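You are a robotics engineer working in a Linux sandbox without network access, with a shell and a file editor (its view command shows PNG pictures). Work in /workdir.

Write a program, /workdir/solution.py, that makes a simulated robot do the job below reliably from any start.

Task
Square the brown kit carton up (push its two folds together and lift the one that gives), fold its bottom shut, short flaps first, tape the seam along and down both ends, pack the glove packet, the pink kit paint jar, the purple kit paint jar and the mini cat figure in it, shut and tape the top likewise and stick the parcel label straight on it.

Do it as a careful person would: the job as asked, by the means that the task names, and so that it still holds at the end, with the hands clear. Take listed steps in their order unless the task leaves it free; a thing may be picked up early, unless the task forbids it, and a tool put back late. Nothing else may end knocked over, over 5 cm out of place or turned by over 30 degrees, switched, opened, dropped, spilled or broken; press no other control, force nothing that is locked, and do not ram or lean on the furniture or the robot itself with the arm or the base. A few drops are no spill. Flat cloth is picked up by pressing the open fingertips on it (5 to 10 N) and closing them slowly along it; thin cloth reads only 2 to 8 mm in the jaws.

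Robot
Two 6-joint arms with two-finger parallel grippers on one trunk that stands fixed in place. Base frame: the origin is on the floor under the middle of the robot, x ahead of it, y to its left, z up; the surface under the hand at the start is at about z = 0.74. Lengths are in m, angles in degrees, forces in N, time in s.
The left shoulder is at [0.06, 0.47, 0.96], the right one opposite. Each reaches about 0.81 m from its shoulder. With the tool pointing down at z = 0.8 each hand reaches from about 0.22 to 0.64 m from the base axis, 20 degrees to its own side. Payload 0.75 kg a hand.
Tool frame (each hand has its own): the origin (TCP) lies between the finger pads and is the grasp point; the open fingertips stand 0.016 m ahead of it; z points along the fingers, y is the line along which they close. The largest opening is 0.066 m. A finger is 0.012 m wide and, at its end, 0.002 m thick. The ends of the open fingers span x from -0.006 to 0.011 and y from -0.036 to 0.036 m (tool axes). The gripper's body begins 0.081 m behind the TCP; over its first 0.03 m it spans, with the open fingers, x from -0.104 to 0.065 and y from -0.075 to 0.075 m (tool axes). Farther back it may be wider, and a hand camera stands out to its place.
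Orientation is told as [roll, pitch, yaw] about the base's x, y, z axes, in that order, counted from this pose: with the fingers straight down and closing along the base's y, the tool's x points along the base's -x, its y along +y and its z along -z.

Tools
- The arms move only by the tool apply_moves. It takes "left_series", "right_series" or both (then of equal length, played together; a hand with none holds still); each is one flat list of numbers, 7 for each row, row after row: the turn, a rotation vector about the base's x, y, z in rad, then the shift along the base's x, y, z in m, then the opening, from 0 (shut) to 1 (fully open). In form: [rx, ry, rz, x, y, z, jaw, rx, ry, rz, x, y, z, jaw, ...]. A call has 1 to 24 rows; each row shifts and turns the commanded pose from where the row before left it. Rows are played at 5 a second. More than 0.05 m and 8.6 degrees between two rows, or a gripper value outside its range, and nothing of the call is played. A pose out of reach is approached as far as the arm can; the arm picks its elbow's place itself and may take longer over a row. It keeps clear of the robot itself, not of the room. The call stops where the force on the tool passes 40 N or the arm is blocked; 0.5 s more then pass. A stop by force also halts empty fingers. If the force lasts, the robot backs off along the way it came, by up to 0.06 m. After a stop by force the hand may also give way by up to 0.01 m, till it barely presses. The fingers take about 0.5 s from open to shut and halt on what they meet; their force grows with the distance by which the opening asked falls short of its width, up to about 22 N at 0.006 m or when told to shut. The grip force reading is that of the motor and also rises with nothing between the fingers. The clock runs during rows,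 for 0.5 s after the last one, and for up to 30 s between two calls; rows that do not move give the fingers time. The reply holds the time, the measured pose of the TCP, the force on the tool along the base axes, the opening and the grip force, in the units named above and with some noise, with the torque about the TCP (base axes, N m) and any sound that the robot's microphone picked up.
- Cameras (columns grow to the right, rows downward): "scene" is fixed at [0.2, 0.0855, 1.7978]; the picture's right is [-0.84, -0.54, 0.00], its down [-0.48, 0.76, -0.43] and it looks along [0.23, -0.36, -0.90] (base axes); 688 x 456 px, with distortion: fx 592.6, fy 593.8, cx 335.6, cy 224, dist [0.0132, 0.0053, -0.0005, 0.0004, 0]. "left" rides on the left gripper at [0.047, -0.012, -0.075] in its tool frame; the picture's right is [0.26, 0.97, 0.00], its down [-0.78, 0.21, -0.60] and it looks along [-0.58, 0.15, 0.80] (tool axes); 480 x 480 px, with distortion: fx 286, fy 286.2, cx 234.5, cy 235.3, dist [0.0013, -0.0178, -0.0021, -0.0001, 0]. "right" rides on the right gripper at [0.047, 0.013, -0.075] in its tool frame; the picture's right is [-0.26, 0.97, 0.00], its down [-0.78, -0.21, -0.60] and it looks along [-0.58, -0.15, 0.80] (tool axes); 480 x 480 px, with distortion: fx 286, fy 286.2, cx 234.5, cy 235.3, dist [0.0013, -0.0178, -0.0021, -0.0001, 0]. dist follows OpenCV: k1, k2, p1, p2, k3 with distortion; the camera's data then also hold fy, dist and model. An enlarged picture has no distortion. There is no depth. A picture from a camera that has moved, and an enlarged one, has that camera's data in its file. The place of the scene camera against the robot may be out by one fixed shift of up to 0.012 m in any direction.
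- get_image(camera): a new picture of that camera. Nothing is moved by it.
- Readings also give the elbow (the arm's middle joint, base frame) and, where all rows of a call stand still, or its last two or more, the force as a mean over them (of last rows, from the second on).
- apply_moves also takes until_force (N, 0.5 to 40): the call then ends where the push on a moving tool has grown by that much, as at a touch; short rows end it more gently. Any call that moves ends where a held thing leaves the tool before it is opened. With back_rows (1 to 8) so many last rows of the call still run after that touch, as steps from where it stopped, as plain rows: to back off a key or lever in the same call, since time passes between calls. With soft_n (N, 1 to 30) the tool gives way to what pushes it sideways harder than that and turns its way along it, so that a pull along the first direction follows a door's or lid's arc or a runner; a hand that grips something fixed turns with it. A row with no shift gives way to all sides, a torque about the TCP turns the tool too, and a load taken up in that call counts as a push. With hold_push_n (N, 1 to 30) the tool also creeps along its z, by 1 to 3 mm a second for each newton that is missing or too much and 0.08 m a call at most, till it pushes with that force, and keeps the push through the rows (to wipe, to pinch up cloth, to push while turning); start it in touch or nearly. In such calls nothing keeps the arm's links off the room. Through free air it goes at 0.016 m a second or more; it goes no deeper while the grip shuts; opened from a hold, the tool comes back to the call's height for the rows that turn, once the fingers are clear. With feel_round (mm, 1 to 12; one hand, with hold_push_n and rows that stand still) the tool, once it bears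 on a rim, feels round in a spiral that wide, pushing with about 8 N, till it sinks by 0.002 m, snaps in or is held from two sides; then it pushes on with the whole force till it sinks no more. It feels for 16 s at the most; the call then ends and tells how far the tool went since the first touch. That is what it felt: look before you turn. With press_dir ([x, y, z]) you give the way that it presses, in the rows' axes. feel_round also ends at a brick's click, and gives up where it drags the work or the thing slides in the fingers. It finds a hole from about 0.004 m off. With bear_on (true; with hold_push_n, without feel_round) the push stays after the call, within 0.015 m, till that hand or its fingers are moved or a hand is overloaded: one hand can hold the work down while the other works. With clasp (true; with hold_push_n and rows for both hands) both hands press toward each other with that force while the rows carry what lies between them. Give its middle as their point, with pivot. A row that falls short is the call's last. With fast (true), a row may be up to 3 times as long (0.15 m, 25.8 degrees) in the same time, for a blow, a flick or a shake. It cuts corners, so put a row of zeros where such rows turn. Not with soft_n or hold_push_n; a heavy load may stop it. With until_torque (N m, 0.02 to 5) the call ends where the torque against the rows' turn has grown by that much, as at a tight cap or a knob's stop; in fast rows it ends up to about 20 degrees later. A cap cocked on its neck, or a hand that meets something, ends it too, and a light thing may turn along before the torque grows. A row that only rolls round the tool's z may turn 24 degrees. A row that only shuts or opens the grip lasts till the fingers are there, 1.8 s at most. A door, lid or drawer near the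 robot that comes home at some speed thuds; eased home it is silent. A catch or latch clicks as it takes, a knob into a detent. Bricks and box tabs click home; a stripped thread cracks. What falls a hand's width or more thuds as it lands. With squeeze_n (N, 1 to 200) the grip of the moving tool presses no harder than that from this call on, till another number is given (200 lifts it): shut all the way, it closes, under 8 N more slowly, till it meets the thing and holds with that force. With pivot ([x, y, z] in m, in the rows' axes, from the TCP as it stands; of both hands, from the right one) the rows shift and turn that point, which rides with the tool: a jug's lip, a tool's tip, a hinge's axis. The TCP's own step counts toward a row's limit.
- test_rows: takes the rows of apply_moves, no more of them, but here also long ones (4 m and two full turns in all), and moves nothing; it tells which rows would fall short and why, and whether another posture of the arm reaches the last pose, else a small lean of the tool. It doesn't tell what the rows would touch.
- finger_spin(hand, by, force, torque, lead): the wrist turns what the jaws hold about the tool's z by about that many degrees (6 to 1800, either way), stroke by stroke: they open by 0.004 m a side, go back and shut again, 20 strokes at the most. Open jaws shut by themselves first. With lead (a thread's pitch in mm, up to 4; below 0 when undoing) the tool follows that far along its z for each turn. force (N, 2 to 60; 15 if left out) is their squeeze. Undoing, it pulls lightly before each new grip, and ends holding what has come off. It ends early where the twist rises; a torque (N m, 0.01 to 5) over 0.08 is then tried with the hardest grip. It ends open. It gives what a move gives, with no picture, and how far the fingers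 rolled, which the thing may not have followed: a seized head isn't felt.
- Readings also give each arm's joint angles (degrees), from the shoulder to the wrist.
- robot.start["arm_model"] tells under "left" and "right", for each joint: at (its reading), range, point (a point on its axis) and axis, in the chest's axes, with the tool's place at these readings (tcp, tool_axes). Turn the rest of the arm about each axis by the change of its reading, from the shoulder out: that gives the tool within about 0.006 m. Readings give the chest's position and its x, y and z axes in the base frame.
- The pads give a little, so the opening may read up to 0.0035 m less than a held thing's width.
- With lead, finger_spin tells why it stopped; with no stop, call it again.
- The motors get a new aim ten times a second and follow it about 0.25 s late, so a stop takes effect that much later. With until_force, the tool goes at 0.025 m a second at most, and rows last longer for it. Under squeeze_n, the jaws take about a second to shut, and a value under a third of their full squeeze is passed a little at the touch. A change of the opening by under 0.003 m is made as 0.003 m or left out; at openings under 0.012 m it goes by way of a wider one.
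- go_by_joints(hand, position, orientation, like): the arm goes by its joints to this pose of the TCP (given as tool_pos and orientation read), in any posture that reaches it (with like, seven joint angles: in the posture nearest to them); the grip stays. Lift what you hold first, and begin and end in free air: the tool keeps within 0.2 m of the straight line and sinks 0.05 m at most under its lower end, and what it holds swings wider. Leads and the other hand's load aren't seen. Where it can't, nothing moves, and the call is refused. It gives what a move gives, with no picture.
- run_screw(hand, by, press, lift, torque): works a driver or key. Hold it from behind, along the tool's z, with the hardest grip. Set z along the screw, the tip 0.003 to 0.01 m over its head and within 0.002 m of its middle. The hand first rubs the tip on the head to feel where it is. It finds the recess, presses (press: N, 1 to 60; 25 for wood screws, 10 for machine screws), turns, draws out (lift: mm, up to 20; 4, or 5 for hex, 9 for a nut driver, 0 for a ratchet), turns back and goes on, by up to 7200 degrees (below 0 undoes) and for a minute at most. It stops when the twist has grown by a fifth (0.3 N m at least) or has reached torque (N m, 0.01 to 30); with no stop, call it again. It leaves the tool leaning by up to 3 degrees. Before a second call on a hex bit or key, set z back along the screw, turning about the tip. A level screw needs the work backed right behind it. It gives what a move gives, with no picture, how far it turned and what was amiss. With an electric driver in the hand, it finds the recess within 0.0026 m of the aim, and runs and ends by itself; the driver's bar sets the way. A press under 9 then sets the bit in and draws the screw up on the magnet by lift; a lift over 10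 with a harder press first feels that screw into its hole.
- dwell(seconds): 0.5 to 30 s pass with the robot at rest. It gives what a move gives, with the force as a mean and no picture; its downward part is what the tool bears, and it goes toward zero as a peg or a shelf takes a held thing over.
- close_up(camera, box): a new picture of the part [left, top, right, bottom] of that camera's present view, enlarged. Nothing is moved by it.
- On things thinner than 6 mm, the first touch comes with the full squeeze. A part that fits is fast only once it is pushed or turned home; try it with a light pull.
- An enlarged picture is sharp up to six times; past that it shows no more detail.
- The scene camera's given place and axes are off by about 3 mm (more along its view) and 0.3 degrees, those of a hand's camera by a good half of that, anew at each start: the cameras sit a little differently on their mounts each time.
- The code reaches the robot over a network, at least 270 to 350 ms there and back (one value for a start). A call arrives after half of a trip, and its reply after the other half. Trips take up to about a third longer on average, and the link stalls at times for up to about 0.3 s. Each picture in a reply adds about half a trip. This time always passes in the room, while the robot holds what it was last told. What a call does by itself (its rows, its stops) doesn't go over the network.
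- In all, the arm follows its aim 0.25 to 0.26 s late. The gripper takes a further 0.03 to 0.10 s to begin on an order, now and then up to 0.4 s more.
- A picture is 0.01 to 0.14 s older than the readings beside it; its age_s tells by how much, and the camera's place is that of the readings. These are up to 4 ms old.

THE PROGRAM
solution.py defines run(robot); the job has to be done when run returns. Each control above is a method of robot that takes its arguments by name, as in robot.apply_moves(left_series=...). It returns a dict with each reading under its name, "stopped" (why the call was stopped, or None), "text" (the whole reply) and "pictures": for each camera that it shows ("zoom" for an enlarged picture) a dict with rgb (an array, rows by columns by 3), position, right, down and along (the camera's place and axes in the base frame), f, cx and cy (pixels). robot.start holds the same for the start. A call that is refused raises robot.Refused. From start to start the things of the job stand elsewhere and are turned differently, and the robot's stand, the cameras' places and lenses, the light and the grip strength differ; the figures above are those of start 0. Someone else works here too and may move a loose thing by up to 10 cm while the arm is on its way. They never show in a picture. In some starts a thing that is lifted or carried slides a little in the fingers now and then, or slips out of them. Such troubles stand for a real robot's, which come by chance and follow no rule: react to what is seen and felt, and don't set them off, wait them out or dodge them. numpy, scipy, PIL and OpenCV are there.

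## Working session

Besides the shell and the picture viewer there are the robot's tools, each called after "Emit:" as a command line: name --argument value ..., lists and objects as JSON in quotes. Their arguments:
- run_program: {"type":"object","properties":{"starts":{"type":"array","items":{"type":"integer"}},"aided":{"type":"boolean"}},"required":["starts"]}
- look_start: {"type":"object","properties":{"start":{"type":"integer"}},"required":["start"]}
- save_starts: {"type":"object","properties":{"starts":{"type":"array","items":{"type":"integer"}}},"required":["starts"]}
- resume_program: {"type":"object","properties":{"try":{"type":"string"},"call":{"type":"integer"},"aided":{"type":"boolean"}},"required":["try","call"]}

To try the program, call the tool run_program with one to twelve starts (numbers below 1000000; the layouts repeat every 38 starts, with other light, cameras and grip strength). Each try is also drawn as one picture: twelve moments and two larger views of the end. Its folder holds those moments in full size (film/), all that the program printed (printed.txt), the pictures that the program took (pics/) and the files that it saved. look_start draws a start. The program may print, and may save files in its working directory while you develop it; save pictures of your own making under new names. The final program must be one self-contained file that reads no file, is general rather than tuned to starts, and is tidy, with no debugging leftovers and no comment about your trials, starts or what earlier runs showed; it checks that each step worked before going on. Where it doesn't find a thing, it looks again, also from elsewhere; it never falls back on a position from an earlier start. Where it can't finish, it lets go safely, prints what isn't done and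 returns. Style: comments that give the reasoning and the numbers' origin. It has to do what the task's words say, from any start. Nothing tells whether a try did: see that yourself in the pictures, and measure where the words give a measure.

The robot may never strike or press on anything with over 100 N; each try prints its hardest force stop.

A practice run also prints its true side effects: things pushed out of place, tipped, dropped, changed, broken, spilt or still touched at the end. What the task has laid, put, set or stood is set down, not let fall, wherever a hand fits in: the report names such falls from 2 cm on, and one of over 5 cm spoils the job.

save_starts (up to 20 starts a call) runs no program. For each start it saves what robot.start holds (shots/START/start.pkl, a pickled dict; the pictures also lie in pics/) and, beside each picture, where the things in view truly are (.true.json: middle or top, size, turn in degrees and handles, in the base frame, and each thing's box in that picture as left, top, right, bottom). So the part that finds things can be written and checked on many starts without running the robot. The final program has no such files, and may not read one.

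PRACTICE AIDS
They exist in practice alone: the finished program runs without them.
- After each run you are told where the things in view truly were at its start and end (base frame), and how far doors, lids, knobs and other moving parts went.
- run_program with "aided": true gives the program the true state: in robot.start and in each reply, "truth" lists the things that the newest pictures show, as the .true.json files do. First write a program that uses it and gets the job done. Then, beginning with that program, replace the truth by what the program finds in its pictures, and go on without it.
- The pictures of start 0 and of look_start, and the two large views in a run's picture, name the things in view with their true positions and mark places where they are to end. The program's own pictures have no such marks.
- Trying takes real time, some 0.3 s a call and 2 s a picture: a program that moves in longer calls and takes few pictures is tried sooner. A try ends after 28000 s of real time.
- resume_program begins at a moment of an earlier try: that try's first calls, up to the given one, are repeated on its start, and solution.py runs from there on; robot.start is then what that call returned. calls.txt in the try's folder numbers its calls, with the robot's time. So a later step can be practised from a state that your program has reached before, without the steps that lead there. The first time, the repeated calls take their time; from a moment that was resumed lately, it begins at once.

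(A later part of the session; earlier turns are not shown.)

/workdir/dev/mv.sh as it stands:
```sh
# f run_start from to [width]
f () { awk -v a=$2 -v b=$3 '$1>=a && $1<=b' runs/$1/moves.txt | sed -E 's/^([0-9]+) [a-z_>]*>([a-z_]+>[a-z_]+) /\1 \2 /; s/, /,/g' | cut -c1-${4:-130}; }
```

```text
truly, at the start (base frame, m): brown kit carton middle [0.443, -0.247, 0.742], turned -85.0 degrees; glove packet middle [0.301, -0.063, 0.753], turned -104.0 degrees; brown kit carton inside top [0.398, -0.251, 0.818], turned -85.0 degrees; kit paint jar middle [0.382, -0.05, 0.765], turned 103.0 degrees; kit paint jar middle [0.455, 0.175, 0.765], turned -64.0 degrees; mini cat figure middle [0.351, 0.068, 0.778], turned -15.0 degrees; parcel label middle [0.515, -0.009, 0.815], turned -78.0 degrees; label feeder middle [0.541, -0.004, 0.777], turned -78.0 degrees; brown kit carton back wall middle [0.457, -0.396, 0.751], turned to 178.0 degrees (shut 90.0, open 0.0); brown kit carton back bottom flap middle [0.368, -0.405, 0.751], turned to 0.0 degrees (shut 90.0, open 0.0); brown kit carton left wall middle [0.439, -0.212, 0.748], turned to 2.0 degrees (shut 90.0, open 0.0); brown kit carton front bottom flap middle [0.354, -0.255, 0.742], turned to 0.0 degrees (shut 90.0, open 0.0); brown kit carton back top flap middle [0.545, -0.388, 0.751], turned to 0.0 degrees (shut 90.0, open 0.0); brown kit carton left bottom flap middle [0.355, -0.22, 0.748], turned to 0.0 degrees (shut 90.0, open 0.0); brown kit carton front top flap middle [0.531, -0.239, 0.742], turned to 0.0 degrees (shut 90.0, open 0.0); brown kit carton left top flap middle [0.524, -0.204, 0.748], turned to 0.0 degrees (shut 90.0, open 0.0)
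truly, at the end (base frame, m): brown kit carton middle [0.29, -0.167, 0.792], turned 125.0 degrees; mini cat figure middle [0.353, -0.124, 0.782], turned -61.0 degrees; parcel label middle [0.379, -0.104, 0.845], turned -145.0 degrees; brown kit carton left top flap middle [0.392, -0.181, 0.837], turned to 93.8 degrees (shut 90.0, open 0.0); brown kit carton front top flap middle [0.321, -0.145, 0.843], turned to 90.3 degrees (shut 90.0, open 0.0); brown kit carton left wall middle [0.416, -0.212, 0.792], turned to 87.4 degrees (shut 90.0, open 0.0); brown kit carton right wall middle [0.287, -0.029, 0.792], turned to 87.4 degrees (shut 90.0, open 0.0); brown kit carton right top flap middle [0.31, -0.059, 0.838], turned to 91.4 degrees (shut 90.0, open 0.0); brown kit carton back top flap middle [0.381, -0.095, 0.843], turned to 90.4 degrees (shut 90.0, open 0.0); brown kit carton back wall middle [0.412, -0.073, 0.792], turned to 92.6 degrees (shut 90.0, open 0.0)
truly, parts that move: brown kit carton back wall turns from 90 (shut) to 0 (open) degrees: 178 at the start, 45 to 178 on the way, 92.6 at the end; brown kit carton back bottom flap turns from 90 (shut) to 0 (open) degrees: 0 at the start, -14.6 to 90.4 on the way, 90 at the end; brown kit carton left wall turns from 90 (shut) to 0 (open) degrees: 2 at the start, 2 to 135 on the way, 87.4 at the end; brown kit carton front bottom flap turns from 90 (shut) to 0 (open) degrees: 0 at the start, -1.4 to 90.4 on the way, 90 at the end; brown kit carton back top flap turns from 90 (shut) to 0 (open) degrees: 0 at the start, -99.2 to 90.4 on the way, 90.4 at the end; brown kit carton left bottom flap turns from 90 (shut) to 0 (open) degrees: 0 at the start, 0 to 155.1 on the way, 90.5 at the end; brown kit carton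 front top flap turns from 90 (shut) to 0 (open) degrees: 0 at the start, -102.9 to 90.4 on the way, 90.3 at the end; brown kit carton left top flap turns from 90 (shut) to 0 (open) degrees: 0 at the start, -0.7 to 155.8 on the way, 93.8 at the end

start 30: the program ran to its end; ended at 545 s after 275 calls; force stops 1, the hardest at 40 N; side effects: none; picture: runs/117_start30/film.png
truly, at the start (base frame, m): brown kit carton middle [0.443, -0.301, 0.742], turned -104.0 degrees; glove packet middle [0.321, 0.128, 0.753], turned -11.0 degrees; brown kit carton inside top [0.4, -0.29, 0.818], turned -104.0 degrees; kit paint jar middle [0.33, -0.113, 0.765], turned -42.0 degrees; kit paint jar middle [0.531, 0.176, 0.765], turned -106.0 degrees; mini cat figure middle [0.515, -0.133, 0.778], turned -91.0 degrees; parcel label middle [0.474, 0.006, 0.815], turned -58.0 degrees; label feeder middle [0.496, 0.02, 0.777], turned -58.0 degrees; brown kit carton back wall middle [0.405, -0.446, 0.751], turned to 178.0 degrees (shut 90.0, open 0.0); brown kit carton left wall middle [0.452, -0.267, 0.748], turned to 2.0 degrees (shut 90.0, open 0.0); brown kit carton back bottom flap middle [0.319, -0.424, 0.751], turned to 0.0 degrees (shut 90.0, open 0.0); brown kit carton front bottom flap middle [0.357, -0.278, 0.742], turned to 0.0 degrees (shut 90.0, open 0.0); brown kit carton left bottom flap middle [0.369, -0.245, 0.748], turned to 0.0 degrees (shut 90.0, open 0.0); brown kit carton back top flap middle [0.491, -0.468, 0.751], turned to 0.0 degrees (shut 90.0, open 0.0); brown kit carton front top flap middle [0.529, -0.323, 0.742], turned to 0.0 degrees (shut 90.0, open 0.0); brown kit carton left top flap middle [0.534, -0.288, 0.748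], turned to 0.0 degrees (shut 90.0, open 0.0)
truly, at the end (base frame, m): brown kit carton middle [0.313, -0.138, 0.894], turned -85.0 degrees; glove packet middle [0.338, 0.305, 0.753], turned -30.0 degrees; brown kit carton inside top [0.392, -0.144, 0.934], turned -85.0 degrees; kit paint jar middle [0.467, 0.357, 0.765], turned 90.0 degrees; kit paint jar middle [0.531, 0.176, 0.765], turned -106.0 degrees; mini cat figure middle [0.528, 0.329, 0.778], turned -11.0 degrees; parcel label middle [0.426, 0.101, 0.815], turned -61.0 degrees; brown kit carton right bottom flap middle [0.403, -0.254, 0.939], turned to 1.2 degrees (shut 90.0, open 0.0); brown kit carton front bottom flap middle [0.319, -0.166, 0.978], turned to -0.2 degrees (shut 90.0, open 0.0); brown kit carton right wall middle [0.398, -0.228, 0.858], turned to 96.3 degrees (shut 90.0, open 0.0); brown kit carton left wall middle [0.379, -0.017, 0.93], turned to 96.3 degrees (shut 90.0, open 0.0); brown kit carton left top flap middle [0.374, 0.011, 0.85], turned to -1.0 degrees (shut 90.0, open 0.0); brown kit carton left bottom flap middle [0.385, -0.045, 1.01], turned to 1.3 degrees (shut 90.0, open 0.0); label feeder middle [0.448, 0.114, 0.777], turned -61.0 degrees; brown kit carton back bottom flap middle [0.47, -0.135, 0.978], turned to -0.2 degrees (shut 90.0, open 0.0); brown kit carton right top flap middle [0.392, -0.201, 0.778], turned to -0.0 degrees (shut 90.0, open 0.0)
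truly, parts that move: brown kit carton back wall turns from 90 (shut) to 0 (open) degrees: 178 at the start, 45 to 178 on the way, 83.7 at the end; brown kit carton left wall turns from 90 (shut) to 0 (open) degrees: 2 at the start, 2 to 135 on the way, 96.3 at the end; brown kit carton back bottom flap turns from 90 (shut) to 0 (open) degrees: 0 at the start, -10 to 12.6 on the way, -0.2 at the end; brown kit carton front bottom flap turns from 90 (shut) to 0 (open) degrees: 0 at the start, -1.4 to 4.1 on the way, -0.2 at the end; brown kit carton left bottom flap turns from 90 (shut) to 0 (open) degrees: 0 at the start, -1.3 to 12 on the way, 1.3 at the end; brown kit carton back top flap turns from 90 (shut) to 0 (open) degrees: 0 at the start, -0.6 to 1.4 on the way, 0.2 at the end; brown kit carton front top flap turns from 90 (shut) to 0 (open) degrees: 0 at the start, -1.4 to 0.9 on the way, 0.9 at the end; brown kit carton left top flap turns from 90 (shut) to 0 (open) degrees: 0 at the start, -1.5 to 8.6 on the way, -1 at the end

start 36: the program ran to its end; ended at 1844 s after 1002 calls; force stops 1, the hardest at 40 N; side effects: none; picture: runs/117_start36/film.png
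truly, at the start (base frame, m): brown kit carton middle [0.421, -0.123, 0.742], turned -95.0 degrees; glove packet middle [0.367, 0.214, 0.753], turned 125.0 degrees; brown kit carton inside top [0.376, -0.12, 0.818], turned -95.0 degrees; kit paint jar middle [0.462, 0.388, 0.765], turned -38.0 degrees; kit paint jar middle [0.478, 0.063, 0.765], turned -57.0 degrees; mini cat figure middle [0.366, 0.07, 0.778], turned -58.0 degrees; parcel label middle [0.649, 0.135, 0.815], turned -84.0 degrees; brown kit carton left bottom flap middle [0.339, -0.082, 0.748], turned to 0.0 degrees (shut 90.0, open 0.0); brown kit carton front bottom flap middle [0.332, -0.116, 0.742], turned to 0.0 degrees (shut 90.0, open 0.0); brown kit carton left wall middle [0.423, -0.088, 0.748], turned to 2.0 degrees (shut 90.0, open 0.0); brown kit carton left top flap middle [0.508, -0.095, 0.748], turned to 0.0 degrees (shut 90.0, open 0.0); brown kit carton back bottom flap middle [0.32, -0.266, 0.751], turned to 0.0 degrees (shut 90.0, open 0.0); brown kit carton front top flap middle [0.509, -0.13, 0.742], turned to 0.0 degrees (shut 90.0, open 0.0); brown kit carton back wall middle [0.409, -0.273, 0.751], turned to 178.0 degrees (shut 90.0, open 0.0); brown kit carton back top flap middle [0.497, -0.28, 0.751], turned to 0.0 degrees (shut 90.0, open 0.0); label feeder middle [0.675, 0.138, 0.777], turned -84.0 degrees
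truly, at the end (base frame, m): brown kit carton middle [0.293, -0.152, 0.792], turned 121.0 degrees; mini cat figure middle [0.363, -0.113, 0.782], turned 117.0 degrees; parcel label middle [0.382, -0.098, 0.846], turned -149.0 degrees; brown kit carton left top flap middle [0.394, -0.174, 0.835], turned to 96.1 degrees (shut 90.0, open 0.0); brown kit carton front top flap middle [0.326, -0.133, 0.843], turned to 89.5 degrees (shut 90.0, open 0.0); brown kit carton left wall middle [0.415, -0.206, 0.792], turned to 87.4 degrees (shut 90.0, open 0.0); brown kit carton right wall middle [0.3, -0.014, 0.792], turned to 87.4 degrees (shut 90.0, open 0.0); brown kit carton right top flap middle [0.321, -0.046, 0.839], turned to 90.1 degrees (shut 90.0, open 0.0); brown kit carton back top flap middle [0.389, -0.087, 0.843], turned to 89.7 degrees (shut 90.0, open 0.0); red tape gun middle [0.587, -0.567, 0.769], turned 29.0 degrees; brown kit carton back wall middle [0.422, -0.068, 0.792], turned to 92.6 degrees (shut 90.0, open 0.0)
truly, parts that move: brown kit carton left bottom flap turns from 90 (shut) to 0 (open) degrees: 0 at the start, -0.4 to 148.2 on the way, 89.7 at the end; brown kit carton front bottom flap turns from 90 (shut) to 0 (open) degrees: 0 at the start, 0 to 90.5 on the way, 90 at the end; brown kit carton left wall turns from 90 (shut) to 0 (open) degrees: 2 at the start, 2 to 135 on the way, 87.4 at the end; brown kit carton left top flap turns from 90 (shut) to 0 (open) degrees: 0 at the start, -0.2 to 159 on the way, 96.1 at the end; brown kit carton back bottom flap turns from 90 (shut) to 0 (open) degrees: 0 at the start, -8.9 to 90.4 on the way, 90 at the end; brown kit carton front top flap turns from 90 (shut) to 0 (open) degrees: 0 at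 the start, -100.3 to 89.6 on the way, 89.5 at the end; brown kit carton back wall turns from 90 (shut) to 0 (open) degrees: 178 at the start, 45 to 178 on the way, 92.6 at the end; brown kit carton back top flap turns from 90 (shut) to 0 (open) degrees: 0 at the start, -100 to 90.4 on the way, 89.7 at the end

start 0: the program ran to its end; ended at 2045 s after 1198 calls; force stops 0; side effects: none; picture: runs/117_start0/film.png
truly, at the start (base frame, m): brown kit carton middle [0.394, -0.225, 0.742], turned -93.0 degrees; glove packet middle [0.366, 0.15, 0.753], turned -45.0 degrees; brown kit carton inside top [0.349, -0.222, 0.818], turned -93.0 degrees; kit paint jar middle [0.597, -0.104, 0.765], turned -164.0 degrees; kit paint jar middle [0.449, 0.024, 0.765], turned -121.0 degrees; mini cat figure middle [0.365, -0.004, 0.778], turned 121.0 degrees; parcel label middle [0.599, 0.048, 0.815], turned -102.0 degrees; brown kit carton left bottom flap middle [0.311, -0.185, 0.748], turned to 0.0 degrees (shut 90.0, open 0.0); brown kit carton left wall middle [0.396, -0.19, 0.748], turned to 2.0 degrees (shut 90.0, open 0.0); label feeder middle [0.624, 0.043, 0.777], turned -102.0 degrees; brown kit carton front bottom flap middle [0.305, -0.22, 0.742], turned to 0.0 degrees (shut 90.0, open 0.0); brown kit carton left top flap middle [0.481, -0.194, 0.748], turned to 0.0 degrees (shut 90.0, open 0.0); brown kit carton back bottom flap middle [0.297, -0.369, 0.751], turned to 0.0 degrees (shut 90.0, open 0.0); brown kit carton back wall middle [0.386, -0.374, 0.751], turned to 178.0 degrees (shut 90.0, open 0.0); brown kit carton front top flap middle [0.483, -0.23, 0.742], turned to 0.0 degrees (shut 90.0, open 0.0); brown kit carton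 back top flap middle [0.474, -0.379, 0.751], turned to 0.0 degrees (shut 90.0, open 0.0)
truly, at the end (base frame, m): brown kit carton middle [0.286, -0.162, 0.792], turned 120.0 degrees; mini cat figure middle [0.353, -0.125, 0.782], turned -52.0 degrees; parcel label middle [0.375, -0.108, 0.845], turned -151.0 degrees; brown kit carton left top flap middle [0.387, -0.187, 0.836], turned to 94.8 degrees (shut 90.0, open 0.0); brown kit carton front top flap middle [0.32, -0.143, 0.843], turned to 90.2 degrees (shut 90.0, open 0.0); brown kit carton left wall middle [0.407, -0.219, 0.792], turned to 87.9 degrees (shut 90.0, open 0.0); red tape gun middle [0.433, -0.577, 0.769], turned 14.0 degrees; brown kit carton right wall middle [0.297, -0.025, 0.792], turned to 87.9 degrees (shut 90.0, open 0.0); brown kit carton right top flap middle [0.317, -0.057, 0.839], turned to 90.0 degrees (shut 90.0, open 0.0); brown kit carton back top flap middle [0.384, -0.1, 0.843], turned to 90.3 degrees (shut 90.0, open 0.0); brown kit carton back wall middle [0.417, -0.081, 0.792], turned to 92.1 degrees (shut 90.0, open 0.0)
truly, parts that move: brown kit carton left bottom flap turns from 90 (shut) to 0 (open) degrees: 0 at the start, 0 to 149 on the way, 89.7 at the end; brown kit carton left wall turns from 90 (shut) to 0 (open) degrees: 2 at the start, 2 to 135 on the way, 87.9 at the end; brown kit carton front bottom flap turns from 90 (shut) to 0 (open) degrees: 0 at the start, -1.5 to 90.5 on the way, 90 at the end; brown kit carton left top flap turns from 90 (shut) to 0 (open) degrees: 0 at the start, -1 to 157 on the way, 94.8 at the end; brown kit carton back bottom flap turns from 90 (shut) to 0 (open) degrees: 0 at the start, -7.1 to 90.4 on the way, 90 at the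 end; brown kit carton back wall turns from 90 (shut) to 0 (open) degrees: 178 at the start, 45 to 178 on the way, 92.1 at the end; brown kit carton front top flap turns from 90 (shut) to 0 (open) degrees: 0 at the start, -100.5 to 90.3 on the way, 90.2 at the end; brown kit carton back top flap turns from 90 (shut) to 0 (open) degrees: 0 at the start, -99.9 to 90.4 on the way, 90.3 at the end

start 2: the program ran to its end; ended at 1776 s after 951 calls; force stops 1, the hardest at 58 N; side effects: none; picture: runs/117_start2/film.png
truly, at the start (base frame, m): brown kit carton middle [0.441, -0.138, 0.742], turned -67.0 degrees; glove packet middle [0.371, 0.073, 0.753], turned -167.0 degrees; brown kit carton inside top [0.4, -0.155, 0.818], turned -67.0 degrees; kit paint jar middle [0.451, 0.357, 0.765], turned 67.0 degrees; kit paint jar middle [0.526, 0.165, 0.765], turned 108.0 degrees; mini cat figure middle [0.541, 0.087, 0.778], turned 166.0 degrees; parcel label middle [0.653, 0.187, 0.815], turned -104.0 degrees; brown kit carton left bottom flap middle [0.349, -0.139, 0.748], turned to 0.0 degrees (shut 90.0, open 0.0); brown kit carton front bottom flap middle [0.359, -0.173, 0.742], turned to 0.0 degrees (shut 90.0, open 0.0); brown kit carton left wall middle [0.427, -0.106, 0.748], turned to 2.0 degrees (shut 90.0, open 0.0); brown kit carton back bottom flap middle [0.418, -0.311, 0.751], turned to 0.0 degrees (shut 90.0, open 0.0); brown kit carton left top flap middle [0.505, -0.072, 0.748], turned to 0.0 degrees (shut 90.0, open 0.0); brown kit carton front top flap middle [0.523, -0.103, 0.742], turned to 0.0 degrees (shut 90.0, open 0.0); brown kit carton back wall middle [0.5, -0.276, 0.751], turned to 178.0 degrees (shut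 90.0, open 0.0); brown kit carton back top flap middle [0.582, -0.241, 0.751], turned to 0.0 degrees (shut 90.0, open 0.0); label feeder middle [0.678, 0.18, 0.777], turned -104.0 degrees
truly, at the end (base frame, m): brown kit carton middle [0.311, -0.166, 0.792], turned 126.0 degrees; mini cat figure middle [0.374, -0.122, 0.782], turned 129.0 degrees; parcel label middle [0.399, -0.096, 0.845], turned -143.0 degrees; brown kit carton left top flap middle [0.414, -0.179, 0.837], turned to 93.7 degrees (shut 90.0, open 0.0); brown kit carton front top flap middle [0.342, -0.144, 0.843], turned to 90.3 degrees (shut 90.0, open 0.0); brown kit carton left wall middle [0.437, -0.209, 0.792], turned to 87.5 degrees (shut 90.0, open 0.0); red tape gun middle [0.506, -0.543, 0.769], turned 14.0 degrees; brown kit carton right wall middle [0.306, -0.028, 0.792], turned to 87.5 degrees (shut 90.0, open 0.0); brown kit carton right top flap middle [0.329, -0.058, 0.839], turned to 90.3 degrees (shut 90.0, open 0.0); brown kit carton back top flap middle [0.401, -0.093, 0.843], turned to 90.3 degrees (shut 90.0, open 0.0); brown kit carton back wall middle [0.432, -0.071, 0.792], turned to 92.5 degrees (shut 90.0, open 0.0)
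truly, parts that move: brown kit carton left bottom flap turns from 90 (shut) to 0 (open) degrees: 0 at the start, 0 to 155.4 on the way, 89.8 at the end; brown kit carton front bottom flap turns from 90 (shut) to 0 (open) degrees: 0 at the start, -1.2 to 90.4 on the way, 90 at the end; brown kit carton left wall turns from 90 (shut) to 0 (open) degrees: 2 at the start, 2 to 135 on the way, 87.5 at the end; brown kit carton back bottom flap turns from 90 (shut) to 0 (open) degrees: 0 at the start, -7.5 to 90.4 on the way, 90 at the end; brown kit carton left top flap turns from 90 (shut) to 0 (open) degrees: 0 at the start, -1.4 to 155.4 on the way, 93.7 at the end; brown kit carton front top flap turns from 90 (shut) to 0 (open) degrees: 0 at the start, -103.1 to 90.4 on the way, 90.3 at the end; brown kit carton back wall turns from 90 (shut) to 0 (open) degrees: 178 at the start, 45 to 178 on the way, 92.5 at the end; brown kit carton back top flap turns from 90 (shut) to 0 (open) degrees: 0 at the start, -98 to 90.4 on the way, 90.3 at the end

start 4: the program ran to its end; ended at 1967 s after 1080 calls; force stops 1, the hardest at 40 N; side effects: none; picture: runs/117_start4/film.png
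truly, at the start (base frame, m): glove packet middle [0.406, 0.068, 0.753], turned -18.0 degrees; brown kit carton inside top [0.427, -0.156, 0.818], turned -118.0 degrees; kit paint jar middle [0.506, 0.037, 0.765], turned -179.0 degrees; kit paint jar middle [0.345, 0.178, 0.765], turned 126.0 degrees; mini cat figure middle [0.316, 0.018, 0.778], turned 3.0 degrees; parcel label middle [0.479, 0.243, 0.815], turned -89.0 degrees; label feeder middle [0.505, 0.243, 0.777], turned -89.0 degrees; brown kit carton left bottom flap middle [0.408, -0.106, 0.748], turned to 0.0 degrees (shut 90.0, open 0.0); brown kit carton front bottom flap middle [0.388, -0.136, 0.742], turned to 0.0 degrees (shut 90.0, open 0.0); brown kit carton back bottom flap middle [0.319, -0.268, 0.751], turned to 0.0 degrees (shut 90.0, open 0.0); brown kit carton left wall middle [0.483, -0.146, 0.748], turned to 2.0 degrees (shut 90.0, open 0.0); brown kit carton back wall middle [0.397, -0.31, 0.751], turned to 178.0 degrees (shut 90.0, open 0.0); brown kit carton left top flap middle [0.558, -0.185, 0.748], turned to 0.0 degrees (shut 90.0, open 0.0); brown kit carton front top flap middle [0.545, -0.218, 0.742], turned to 0.0 degrees (shut 90.0, open 0.0); brown kit carton back top flap middle [0.476, -0.351, 0.751], turned to 0.0 degrees (shut 90.0, open 0.0)
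truly, at the end (base frame, m): brown kit carton middle [0.291, -0.154, 0.792], turned 117.0 degrees; mini cat figure middle [0.363, -0.125, 0.782], turned 114.0 degrees; parcel label middle [0.381, -0.108, 0.845], turned -157.0 degrees; brown kit carton left top flap middle [0.39, -0.184, 0.839], turned to 90.8 degrees (shut 90.0, open 0.0); brown kit carton left wall middle [0.409, -0.217, 0.792], turned to 87.4 degrees (shut 90.0, open 0.0); brown kit carton front top flap middle [0.325, -0.137, 0.843], turned to 90.2 degrees (shut 90.0, open 0.0); label feeder middle [0.505, 0.243, 0.777], turned -89.0 degrees; brown kit carton right wall middle [0.308, -0.017, 0.792], turned to 87.4 degrees (shut 90.0, open 0.0); brown kit carton right top flap middle [0.326, -0.05, 0.839], turned to 90.2 degrees (shut 90.0, open 0.0); brown kit carton back top flap middle [0.391, -0.097, 0.843], turned to 90.3 degrees (shut 90.0, open 0.0); red tape gun middle [0.481, -0.62, 0.769], turned -9.0 degrees; brown kit carton back wall middle [0.425, -0.08, 0.792], turned to 92.6 degrees (shut 90.0, open 0.0)
truly, parts that move: brown kit carton left bottom flap turns from 90 (shut) to 0 (open) degrees: 0 at the start, 0 to 154 on the way, 89.9 at the end; brown kit carton front bottom flap turns from 90 (shut) to 0 (open) degrees: 0 at the start, -1.6 to 90.4 on the way, 90 at the end; brown kit carton back bottom flap turns from 90 (shut) to 0 (open) degrees: 0 at the start, -10.6 to 90.4 on the way, 90 at the end; brown kit carton left wall turns from 90 (shut) to 0 (open) degrees: 2 at the start, 2 to 135 on the way, 87.4 at the end; brown kit carton back wall turns from 90 (shut) to 0 (open) degrees: 178 at the start, 45 to 178 on the way, 92.6 at the end; brown kit carton left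 top flap turns from 90 (shut) to 0 (open) degrees: 0 at the start, -1.1 to 152.6 on the way, 90.8 at the end; brown kit carton front top flap turns from 90 (shut) to 0 (open) degrees: 0 at the start, -100.9 to 90.3 on the way, 90.2 at the end; brown kit carton back top flap turns from 90 (shut) to 0 (open) degrees: 0 at the start, -99.2 to 90.3 on the way, 90.3 at the end

start 6: the program ran to its end; ended at 1940 s after 1083 calls; force stops 0; side effects: none; picture: runs/117_start6/film.png
truly, at the start (base frame, m): brown kit carton middle [0.396, -0.014, 0.742], turned -108.0 degrees; glove packet middle [0.352, 0.351, 0.753], turned 67.0 degrees; brown kit carton inside top [0.354, -0.001, 0.818], turned -108.0 degrees; kit paint jar middle [0.338, 0.231, 0.765], turned 96.0 degrees; kit paint jar middle [0.474, 0.252, 0.765], turned -142.0 degrees; mini cat figure middle [0.442, 0.174, 0.778], turned -100.0 degrees; parcel label middle [0.602, 0.171, 0.815], turned -111.0 degrees; brown kit carton left wall middle [0.407, 0.019, 0.748], turned to 2.0 degrees (shut 90.0, open 0.0); brown kit carton front bottom flap middle [0.311, 0.013, 0.742], turned to 0.0 degrees (shut 90.0, open 0.0); brown kit carton back wall middle [0.351, -0.157, 0.751], turned to 178.0 degrees (shut 90.0, open 0.0); brown kit carton left bottom flap middle [0.326, 0.045, 0.748], turned to 0.0 degrees (shut 90.0, open 0.0); brown kit carton back bottom flap middle [0.266, -0.13, 0.751], turned to 0.0 degrees (shut 90.0, open 0.0); brown kit carton front top flap middle [0.481, -0.041, 0.742], turned to 0.0 degrees (shut 90.0, open 0.0); brown kit carton left top flap middle [0.488, -0.006, 0.748], turned to 0.0 degrees (shut 90.0, open 0.0); brown kit carton back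 top flap middle [0.435, -0.184, 0.751], turned to 0.0 degrees (shut 90.0, open 0.0); label feeder middle [0.627, 0.162, 0.777], turned -111.0 degrees
truly, at the end (base frame, m): brown kit carton middle [0.313, -0.174, 0.792], turned 123.0 degrees; mini cat figure middle [0.319, -0.13, 0.779], turned -15.0 degrees; parcel label middle [0.385, -0.112, 0.845], turned -156.0 degrees; brown kit carton left top flap middle [0.415, -0.193, 0.839], turned to 90.3 degrees (shut 90.0, open 0.0); brown kit carton front top flap middle [0.346, -0.154, 0.843], turned to 90.3 degrees (shut 90.0, open 0.0); brown kit carton left wall middle [0.437, -0.225, 0.792], turned to 87.9 degrees (shut 90.0, open 0.0); red tape gun middle [0.478, -0.526, 0.769], turned 15.0 degrees; brown kit carton back top flap middle [0.408, -0.108, 0.843], turned to 90.3 degrees (shut 90.0, open 0.0); brown kit carton right wall middle [0.316, -0.036, 0.792], turned to 87.9 degrees (shut 90.0, open 0.0); brown kit carton right top flap middle [0.338, -0.068, 0.839], turned to 90.0 degrees (shut 90.0, open 0.0); brown kit carton back wall middle [0.44, -0.087, 0.792], turned to 92.1 degrees (shut 90.0, open 0.0); label feeder middle [0.627, 0.162, 0.777], turned -111.0 degrees
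truly, parts that move: brown kit carton left wall turns from 90 (shut) to 0 (open) degrees: 2 at the start, 2 to 135 on the way, 87.9 at the end; brown kit carton front bottom flap turns from 90 (shut) to 0 (open) degrees: 0 at the start, -1.4 to 90.6 on the way, 90 at the end; brown kit carton back wall turns from 90 (shut) to 0 (open) degrees: 178 at the start, 45 to 178 on the way, 92.1 at the end; brown kit carton left bottom flap turns from 90 (shut) to 0 (open) degrees: 0 at the start, 0 to 156 on the way, 90.4 at the end; brown kit carton back bottom flap turns from 90 (shut) to 0 (open) degrees: 0 at the start, -13.7 to 90.5 on the way, 90 at the end; brown kit carton front top flap turns from 90 (shut) to 0 (open) degrees: 0 at the start, -104.3 to 90.3 on the way, 90.3 at the end; brown kit carton left top flap turns from 90 (shut) to 0 (open) degrees: 0 at the start, -2.4 to 153.8 on the way, 90.3 at the end; brown kit carton back top flap turns from 90 (shut) to 0 (open) degrees: 0 at the start, -100.1 to 90.4 on the way, 90.3 at the end

start 7: the program ran to its end; ended at 1944 s after 1064 calls; force stops 0; side effects: none; picture: runs/117_start7/film.png
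truly, at the start (base frame, m): brown kit carton middle [0.417, -0.251, 0.742], turned -78.0 degrees; glove packet middle [0.494, -0.038, 0.753], turned 94.0 degrees; brown kit carton inside top [0.374, -0.26, 0.818], turned -78.0 degrees; kit paint jar middle [0.52, 0.164, 0.765], turned -27.0 degrees; kit paint jar middle [0.619, -0.094, 0.765], turned -123.0 degrees; mini cat figure middle [0.375, 0.024, 0.778], turned 122.0 degrees; parcel label middle [0.617, 0.068, 0.815], turned -84.0 degrees; brown kit carton left wall middle [0.41, -0.217, 0.748], turned to 2.0 degrees (shut 90.0, open 0.0); brown kit carton left bottom flap middle [0.327, -0.234, 0.748], turned to 0.0 degrees (shut 90.0, open 0.0); brown kit carton front bottom flap middle [0.33, -0.269, 0.742], turned to 0.0 degrees (shut 90.0, open 0.0); brown kit carton back wall middle [0.448, -0.398, 0.751], turned to 178.0 degrees (shut 90.0, open 0.0); brown kit carton back bottom flap middle [0.361, -0.416, 0.751], turned to 0.0 degrees (shut 90.0, open 0.0); brown kit carton left top flap middle [0.493, -0.199, 0.748], turned to 0.0 degrees (shut 90.0, open 0.0); brown kit carton front top flap middle [0.504, -0.233, 0.742], turned to 0.0 degrees (shut 90.0, open 0.0); brown kit carton back top flap middle [0.535, -0.38, 0.751], turned to 0.0 degrees (shut 90.0, open 0.0); red tape gun middle [0.487, -0.636, 0.769], turned -10.0 degrees
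truly, at the end (base frame, m): brown kit carton middle [0.292, -0.159, 0.792], turned 117.0 degrees; mini cat figure middle [0.358, -0.127, 0.782], turned -51.0 degrees; parcel label middle [0.39, -0.108, 0.845], turned -152.0 degrees; brown kit carton left top flap middle [0.393, -0.189, 0.838], turned to 92.5 degrees (shut 90.0, open 0.0); brown kit carton left wall middle [0.411, -0.223, 0.792], turned to 89.3 degrees (shut 90.0, open 0.0); brown kit carton front top flap middle [0.326, -0.142, 0.843], turned to 90.4 degrees (shut 90.0, open 0.0); brown kit carton right wall middle [0.308, -0.024, 0.792], turned to 89.3 degrees (shut 90.0, open 0.0); brown kit carton right top flap middle [0.326, -0.058, 0.838], turned to 91.8 degrees (shut 90.0, open 0.0); brown kit carton back top flap middle [0.394, -0.105, 0.843], turned to 90.4 degrees (shut 90.0, open 0.0); red tape gun middle [0.497, -0.647, 0.769], turned -8.0 degrees; brown kit carton back wall middle [0.427, -0.087, 0.792], turned to 90.7 degrees (shut 90.0, open 0.0)
truly, parts that move: brown kit carton left wall turns from 90 (shut) to 0 (open) degrees: 2 at the start, 2 to 135 on the way, 89.3 at the end; brown kit carton left bottom flap turns from 90 (shut) to 0 (open) degrees: 0 at the start, 0 to 149.6 on the way, 89.7 at the end; brown kit carton front bottom flap turns from 90 (shut) to 0 (open) degrees: 0 at the start, -1.4 to 90.4 on the way, 90 at the end; brown kit carton back wall turns from 90 (shut) to 0 (open) degrees: 178 at the start, 45 to 178 on the way, 90.7 at the end; brown kit carton back bottom flap turns from 90 (shut) to 0 (open) degrees: 0 at the start, -8.6 to 90.4 on the way, 90 at the end; brown kit carton left top flap turns from 90 (shut) to 0 (open) degrees: 0 at the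 start, -1 to 154.4 on the way, 92.5 at the end; brown kit carton front top flap turns from 90 (shut) to 0 (open) degrees: 0 at the start, -102.6 to 90.5 on the way, 90.4 at the end; brown kit carton back top flap turns from 90 (shut) to 0 (open) degrees: 0 at the start, -97.5 to 90.5 on the way, 90.4 at the end

start 8: the program ran to its end; ended at 1872 s after 1013 calls; force stops 0; side effects: none; picture: runs/117_start8/film.png
truly, at the start (base frame, m): glove packet middle [0.405, -0.028, 0.753], turned -121.0 degrees; brown kit carton inside top [0.39, -0.263, 0.818], turned -78.0 degrees; kit paint jar middle [0.345, 0.146, 0.765], turned -37.0 degrees; kit paint jar middle [0.453, 0.15, 0.765], turned 31.0 degrees; mini cat figure middle [0.544, -0.041, 0.778], turned -8.0 degrees; parcel label middle [0.585, 0.077, 0.815], turned -78.0 degrees; brown kit carton left wall middle [0.426, -0.219, 0.748], turned to 2.0 degrees (shut 90.0, open 0.0); brown kit carton back wall middle [0.465, -0.4, 0.751], turned to 178.0 degrees (shut 90.0, open 0.0); brown kit carton front top flap middle [0.52, -0.234, 0.742], turned to 0.0 degrees (shut 90.0, open 0.0); brown kit carton left top flap middle [0.509, -0.201, 0.748], turned to 0.0 degrees (shut 90.0, open 0.0); brown kit carton front bottom flap middle [0.346, -0.272, 0.742], turned to 0.0 degrees (shut 90.0, open 0.0); brown kit carton left bottom flap middle [0.343, -0.237, 0.748], turned to 0.0 degrees (shut 90.0, open 0.0); brown kit carton back top flap middle [0.552, -0.381, 0.751], turned to 0.0 degrees (shut 90.0, open 0.0); brown kit carton back bottom flap middle [0.378, -0.419, 0.751], turned to 0.0 degrees (shut 90.0, open 0.0); leaflet middle [0.78, -0.342, 0.873], turned -87.0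 degrees; red tape gun middle [0.463, -0.647, 0.769], turned 7.0 degrees
truly, at the end (base frame, m): brown kit carton middle [0.303, -0.149, 0.792], turned 119.0 degrees; mini cat figure middle [0.37, -0.114, 0.782], turned -54.0 degrees; parcel label middle [0.399, -0.095, 0.845], turned -151.0 degrees; brown kit carton left top flap middle [0.406, -0.175, 0.837], turned to 93.1 degrees (shut 90.0, open 0.0); brown kit carton front top flap middle [0.337, -0.13, 0.843], turned to 90.4 degrees (shut 90.0, open 0.0); brown kit carton left wall middle [0.425, -0.208, 0.792], turned to 89.2 degrees (shut 90.0, open 0.0); brown kit carton right wall middle [0.315, -0.013, 0.792], turned to 89.2 degrees (shut 90.0, open 0.0); brown kit carton right top flap middle [0.334, -0.046, 0.838], turned to 91.6 degrees (shut 90.0, open 0.0); brown kit carton back top flap middle [0.403, -0.09, 0.843], turned to 90.4 degrees (shut 90.0, open 0.0); red tape gun middle [0.467, -0.651, 0.769], turned 10.0 degrees; brown kit carton back wall middle [0.436, -0.072, 0.792], turned to 90.8 degrees (shut 90.0, open 0.0)
truly, parts that move: brown kit carton left wall turns from 90 (shut) to 0 (open) degrees: 2 at the start, 2 to 135 on the way, 89.2 at the end; brown kit carton back wall turns from 90 (shut) to 0 (open) degrees: 178 at the start, 45 to 178 on the way, 90.8 at the end; brown kit carton front top flap turns from 90 (shut) to 0 (open) degrees: 0 at the start, -100 to 90.5 on the way, 90.4 at the end; brown kit carton left top flap turns from 90 (shut) to 0 (open) degrees: 0 at the start, -1.7 to 154 on the way, 93.1 at the end; brown kit carton front bottom flap turns from 90 (shut) to 0 (open) degrees: 0 at the start, -4.6 to 92 on the way, 90 at the end; brown kit carton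 left bottom flap turns from 90 (shut) to 0 (open) degrees: 0 at the start, 0 to 155.7 on the way, 91.1 at the end; brown kit carton back top flap turns from 90 (shut) to 0 (open) degrees: 0 at the start, -103.5 to 90.6 on the way, 90.4 at the end; brown kit carton back bottom flap turns from 90 (shut) to 0 (open) degrees: 0 at the start, -8.2 to 90.6 on the way, 90 at the end
```

```bash
cd /workdir; for d in runs/117_start*; do echo "== $(basename $d) $(tail -1 $d/cks.txt)"; grep -E 'TROUBLE|ERROR|RETRY|!!|AGAIN|LABEL|WRONG|in box|pushed|carry' $d/log.txt | cut -c1-230; done
```

```text
== 117_start0 put_back 1198 2044
64 carry left purp False [448, 330, 765] lean 8
76 AGAIN purple jar [533, -18, 765] [0, -1]
76 carry left purp False [448, 330, 765] lean 8
576 RETRY Trying again, as the tape does not stick to the seam. step>tape>tape>tape_seam
819 in box [('glove', [-46, -11, -85], 89, 0), ('kit p', [11, -44, -76], -3, 0), ('kit p', [10, 46, -76], 62, 0), ('mini ', [4, 0, -63], 9, 0)]
1198 LABEL ([1, -27, 2], -1, 0)
== 117_start17 put_back 1124 2051
90 pushed [-8, 2, 0] -2
293 RETRY Trying again, as the carton gives way instead of its flap. <lambda>>fold_long>bend
694 in box [('glove', [-46, -13, -85], 87, 0), ('kit p', [11, -46, -76], 34, 0), ('kit p', [7, 48, -76], -66, 0), ('mini ', [4, 1, -63], 1, 0)]
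781 RETRY Trying again, as the carton gives way instead of its flap. <lambda>>fold_long>bend
1086 LABEL ([-1, -28, 1], -1, 0)
1106 pushed [1, -2, 0] -2
== 117_start2 put_back 951 1776
613 in box [('glove', [-48, -16, -85], 87, 0), ('kit p', [6, -47, -76], -74, 0), ('kit p', [10, 45, -76], 31, 0), ('mini ', [2, -1, -63], 3, 0)]
921 !!  row 9 (right ) at 58 N  seal>tape_end>insist>return_gun
951 LABEL ([2, -35, 2], 1, 0)
== 117_start23 put_back 1021 1799
154 !!  row 1 (right ) at 47 N  square_up>insist>feel_table>lower
302 RETRY Trying again, as the carton gives way instead of its flap. <lambda>>fold_long>bend
616 carry left glov False [340, -80, 766] lean 8
627 carry left glov False [340, -80, 766] lean 8
702 in box [('glove', [-48, 31, -85], -88, 0), ('kit p', [11, -45, -76], -14, 0), ('kit p', [9, 50, -76], -36, 0), ('mini ', [5, 2, -63], 4, 0)]
1021 LABEL ([0, -19, 1], -6, 0)
== 117_start25 put_back 1003 1786
242 RETRY Trying again, as the carton gives way instead of its flap. <lambda>>fold_long>bend
271 RETRY Trying again, as the carton gives way instead of its flap. <lambda>>fold_long>bend
613 carry left pink False [384, -29, 768] lean 16
624 AGAIN pink jar [515, 464, 765] [0, -1]
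624 carry left pink False [384, -29, 768] lean 16
684 in box [('glove', [-49, -12, -85], 90, 0), ('kit p', [8, -50, -76], 59, 0), ('kit p', [10, 47, -76], 3, 0), ('mini ', [8, -6, -64], 0, 26)]
1003 LABEL ([-3, -31, 2], -2, 0)
== 117_start3 put_back 1103 2068
112 pushed [-3, 4, 0] -2
309 !!  row 2 (left ) at 40 N  shut_bottom>insist>begin_bottom>fold>bend>trace
741 in box [('glove', [-47, -13, -85], -89, 0), ('kit p', [9, -46, -76], 34, 0), ('kit p', [12, 45, -76], -73, 0), ('mini ', [6, -1, -63], -6, 1)]
1085 LABEL ([-3, -32, 2], 0, 0)
1103 pushed [1, -7, 0] -1
== 117_start30 square_up 217 414
130 pushed [-6, 9, 0] -3
229 !!  row 1 (right ) at 40 N  shut_bottom>insist>begin_bottom>stand_up>lower
TROUBLE shut_bottom Trouble('the carton is not to be seen as it should stand') shut_bottom>insist>find_box>find_box 
== 117_start36 put_back 1002 1843
336 !!  row 9 (right ) at 40 N  seal>tape_end>insist>return_gun
445 RETRY Trying again, as the tape does not stick to the end of the carton. step>tape>tape>tape_up
685 in box [('glove', [-50, -9, -85], -89, 0), ('kit p', [9, -44, -76], 1, 0), ('kit p', [11, 47, -76], 25, 0), ('mini ', [6, 2, -63], -4, 0)]
1002 LABEL ([-2, -27, 3], 0, 0)
== 117_start4 put_back 1080 1966
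371 !!  row 9 (right ) at 40 N  seal>tape_end>insist>return_gun
720 AGAIN cat figure [528, 429, 778] [0, -2, 3]
720 carry left cat  False [315, -31, 781] lean 8
744 in box [('glove', [-47, -9, -85], 90, 0), ('kit p', [12, -42, -76], -63, 0), ('kit p', [9, 45, -76], -12, 0), ('mini ', [9, 0, -63], -3, 0)]
1080 LABEL ([-2, -24, 1], -4, 0)
== 117_start6 take_label 1067 1895
205 RETRY Trying again, as the carton gives way instead of its flap. <lambda>>fold_long>bend
439 RETRY Trying again, as the tape does not stick to the end of the carton. step>tape>tape>tape_up
704 in box [('glove', [-47, -6, -85], -90, 0), ('kit p', [10, -47, -76], -25, 0), ('kit p', [10, 51, -76], 87, 0), ('mini ', [4, 2, -63], 5, 1)]
787 RETRY Trying again, as the carton gives way instead of its flap. <lambda>>fold_long>bend
TROUBLE stick_label Trouble('the label is not seen to lie straight on the carton') stick_label>stick_label>check_label>check_label 
== 117_start7 put_back 1064 1943
88 carry left glov False [604, 354, 753] lean 44
721 in box [('glove', [-46, -11, -85], 89, 0), ('kit p', [10, -49, -76], 53, 0), ('kit p', [11, 44, -76], 67, 0), ('mini ', [3, -3, -63], 12, 0)]
1064 LABEL ([0, -34, 2], 1, 0)
== 117_start8 put_back 1013 1872
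98 AGAIN cat figure [542, -44, 778] [-3, 1, -7]
98 carry left cat  False [352, 234, 778] lean 44
305 RETRY Trying again, as the carton gives way instead of its flap. <lambda>>fold_long>bend
673 AGAIN cat figure [329, 232, 778] [0, -6, -6]
673 carry left cat  False [334, -34, 781] lean 8
692 in box [('glove', [-49, -11, -83], -88, 1), ('kit p', [9, -44, -76], 52, 0), ('kit p', [11, 46, -76], -88, 0), ('mini ', [6, -2, -63], 7, 0)]
1013 LABEL ([-1, -33, 1], 0, 0)
```

```bash
cd /workdir; . dev/mv.sh; f 117_start30 205 240 | cut -c1-150; tail -8 runs/117_start30/log.txt; echo; f 117_start2 917 924| cut -c1-150; f 117_start36 333 338| cut -c1-150;  f 117_start4 368 373| cut -c1-150
```

```text
205 lift_fold>trace L[8,-6,19]w0.0 R[-1,-2,-2]w66.0 [513,-108,740] h-107.4 a87.0
206 lift_fold>trace L[8,-6,19]w0.0 R[-1,-1,-1]w66.0 [513,-107,740] h-107.2 a101.8
207 lift_fold>trace L[8,-6,19]w0.0 R[-1,0,-1]w66.0 [513,-107,740] h-107.3 a113.4
208 lift_fold>trace L[8,-6,20]w0.0 R[-1,-1,0]w66.0 [513,-107,740] h-107.2 a122.6
209 lift_fold>trace L[8,-6,20]w0.0 R[-1,-1,0]w66.0 [513,-107,740] h-107.3 a130.2
210 lift_fold>trace L[9,-5,19]w0.0 R[1,-4,7]w66.0 [513,-106,740] h-107.0 a135.0
212 insist>lift_fold L[10,-5,19]w0.0 R[-1,1,1]w65.9 [514,-105,739] h-106.7 a132.7
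213 insist>back_off L[10,-5,19]w0.0 R[0,0,-1]w65.9 [514,-105,740] h-106.8 a132.7
214 insist>back_off L[-1,1,-12]w0.0 R[0,0,0]w65.9 [505,-99,740] h-107.8 a93.7
224 stand_up>pinch L[-1,2,3]w0.0 R[-1,0,1]w38.9 [521,-220,819] h72.1 tilt90 sk0.2 n0? f-0 l0? r0
227 stand_up>drag L[-1,2,3]w0.0 R[17,-13,40]w2.4 [357,-76,978] h90.8 tilt10 sk1.9 n-1 f2 l10 r-0
228 stand_up>lower L[-1,2,3]w0.0 R[22,-17,43]w2.4 [363,-78,977] h90.1 tilt12 sk1.9 n-1 f2 l13 r-0
230 stand_up>lower L[2,-2,-6]w0.0 R[0,0,1]w2.5 [364,-80,976] h90.9 tilt12 sk2.3 n-1 f2 l11 r-0
231 insist>begin_bottom L[2,-2,-7]w0.0 R[-4,3,19]w2.4 [370,-73,976] h90.3 tilt10 sk2.2 n-1 f2 l-4 r-0
235 bend>trace L[2,2,4]w0.0 R[-3,4,20]w2.4 [371,-80,976] h90.1 tilt11 sk-3.9 n0 f2 l-3 r-0
236 bend>trace L[3,2,5]w0.0 R[-3,4,21]w2.4 [373,-89,975] h90.3 tilt11 sk-11.0 n1 f2 l-3 r-0
237 bend>trace L[3,2,5]w0.0 R[-2,2,20]w2.4 [379,-106,972] h90.3 tilt11 sk-24.0 n1 f2 l-3 r-0
238 bend>trace L[3,1,6]w0.0 R[-1,1,20]w2.4 [387,-120,970] h90.2 tilt11 sk-35.2 n1 f2 l-3 r-0
239 bend>trace L[2,1,6]w0.0 R[-1,2,20]w2.4 [393,-126,968] h90.1 tilt11 sk-41.6 n1 f2 l-3 r-0
240 bend>trace L[1,1,7]w0.0 R[0,1,20]w2.4 [397,-130,967] h89.8 tilt11 sk-45.0 n1 f2 l-4 r-0
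140 square_up [436,-70] h-103.7 a2.0
154 square_up [451,-73] h-107.7 a2.0
165 square_up [499,-104] h-107.2 a2.0
191 pin 44 30 -1 h2.5 miss 0.0 e-2 [4, -9, 20]
217 square_up [506,-100] h-107.9 a90.2
229 !!  row 1 (right ) at 40 N  shut_bottom>insist>begin_bottom>stand_up>lower
274 shut_bott [393,-136,942] h95.2 tilt19 sk-6.3 n1 f1 l-0 r-0 ERR[-58,67],-3.2 n~101 moved[58,-67],3
TROUBLE shut_bottom Trouble('the carton is not to be seen as it should stand') shut_bottom>insist>find_box>find_box 

922 insist>return_gun L[2,0,-9]w32.8 R[0,1,0]w21.6 [367,-117,844] h126.2 sk-2.6 n94? f94 l90 r90
924 return_gun>shift L[3,-1,-9]w32.8 R[5,-1,12]w49.7 [367,-117,843] h126.2 sk-2.6 n94? f94 l90 r90
337 insist>return_gun L[5,-2,-5]w31.8 R[0,0,0]w21.8 [356,-118,917] h127.4 sk2.6 n90 f96? l90 r90
372 insist>return_gun L[3,-3,-5]w32.9 R[0,0,0]w21.7 [355,-117,917] h126.4 sk2.5 n93 f98? l90 r90
```

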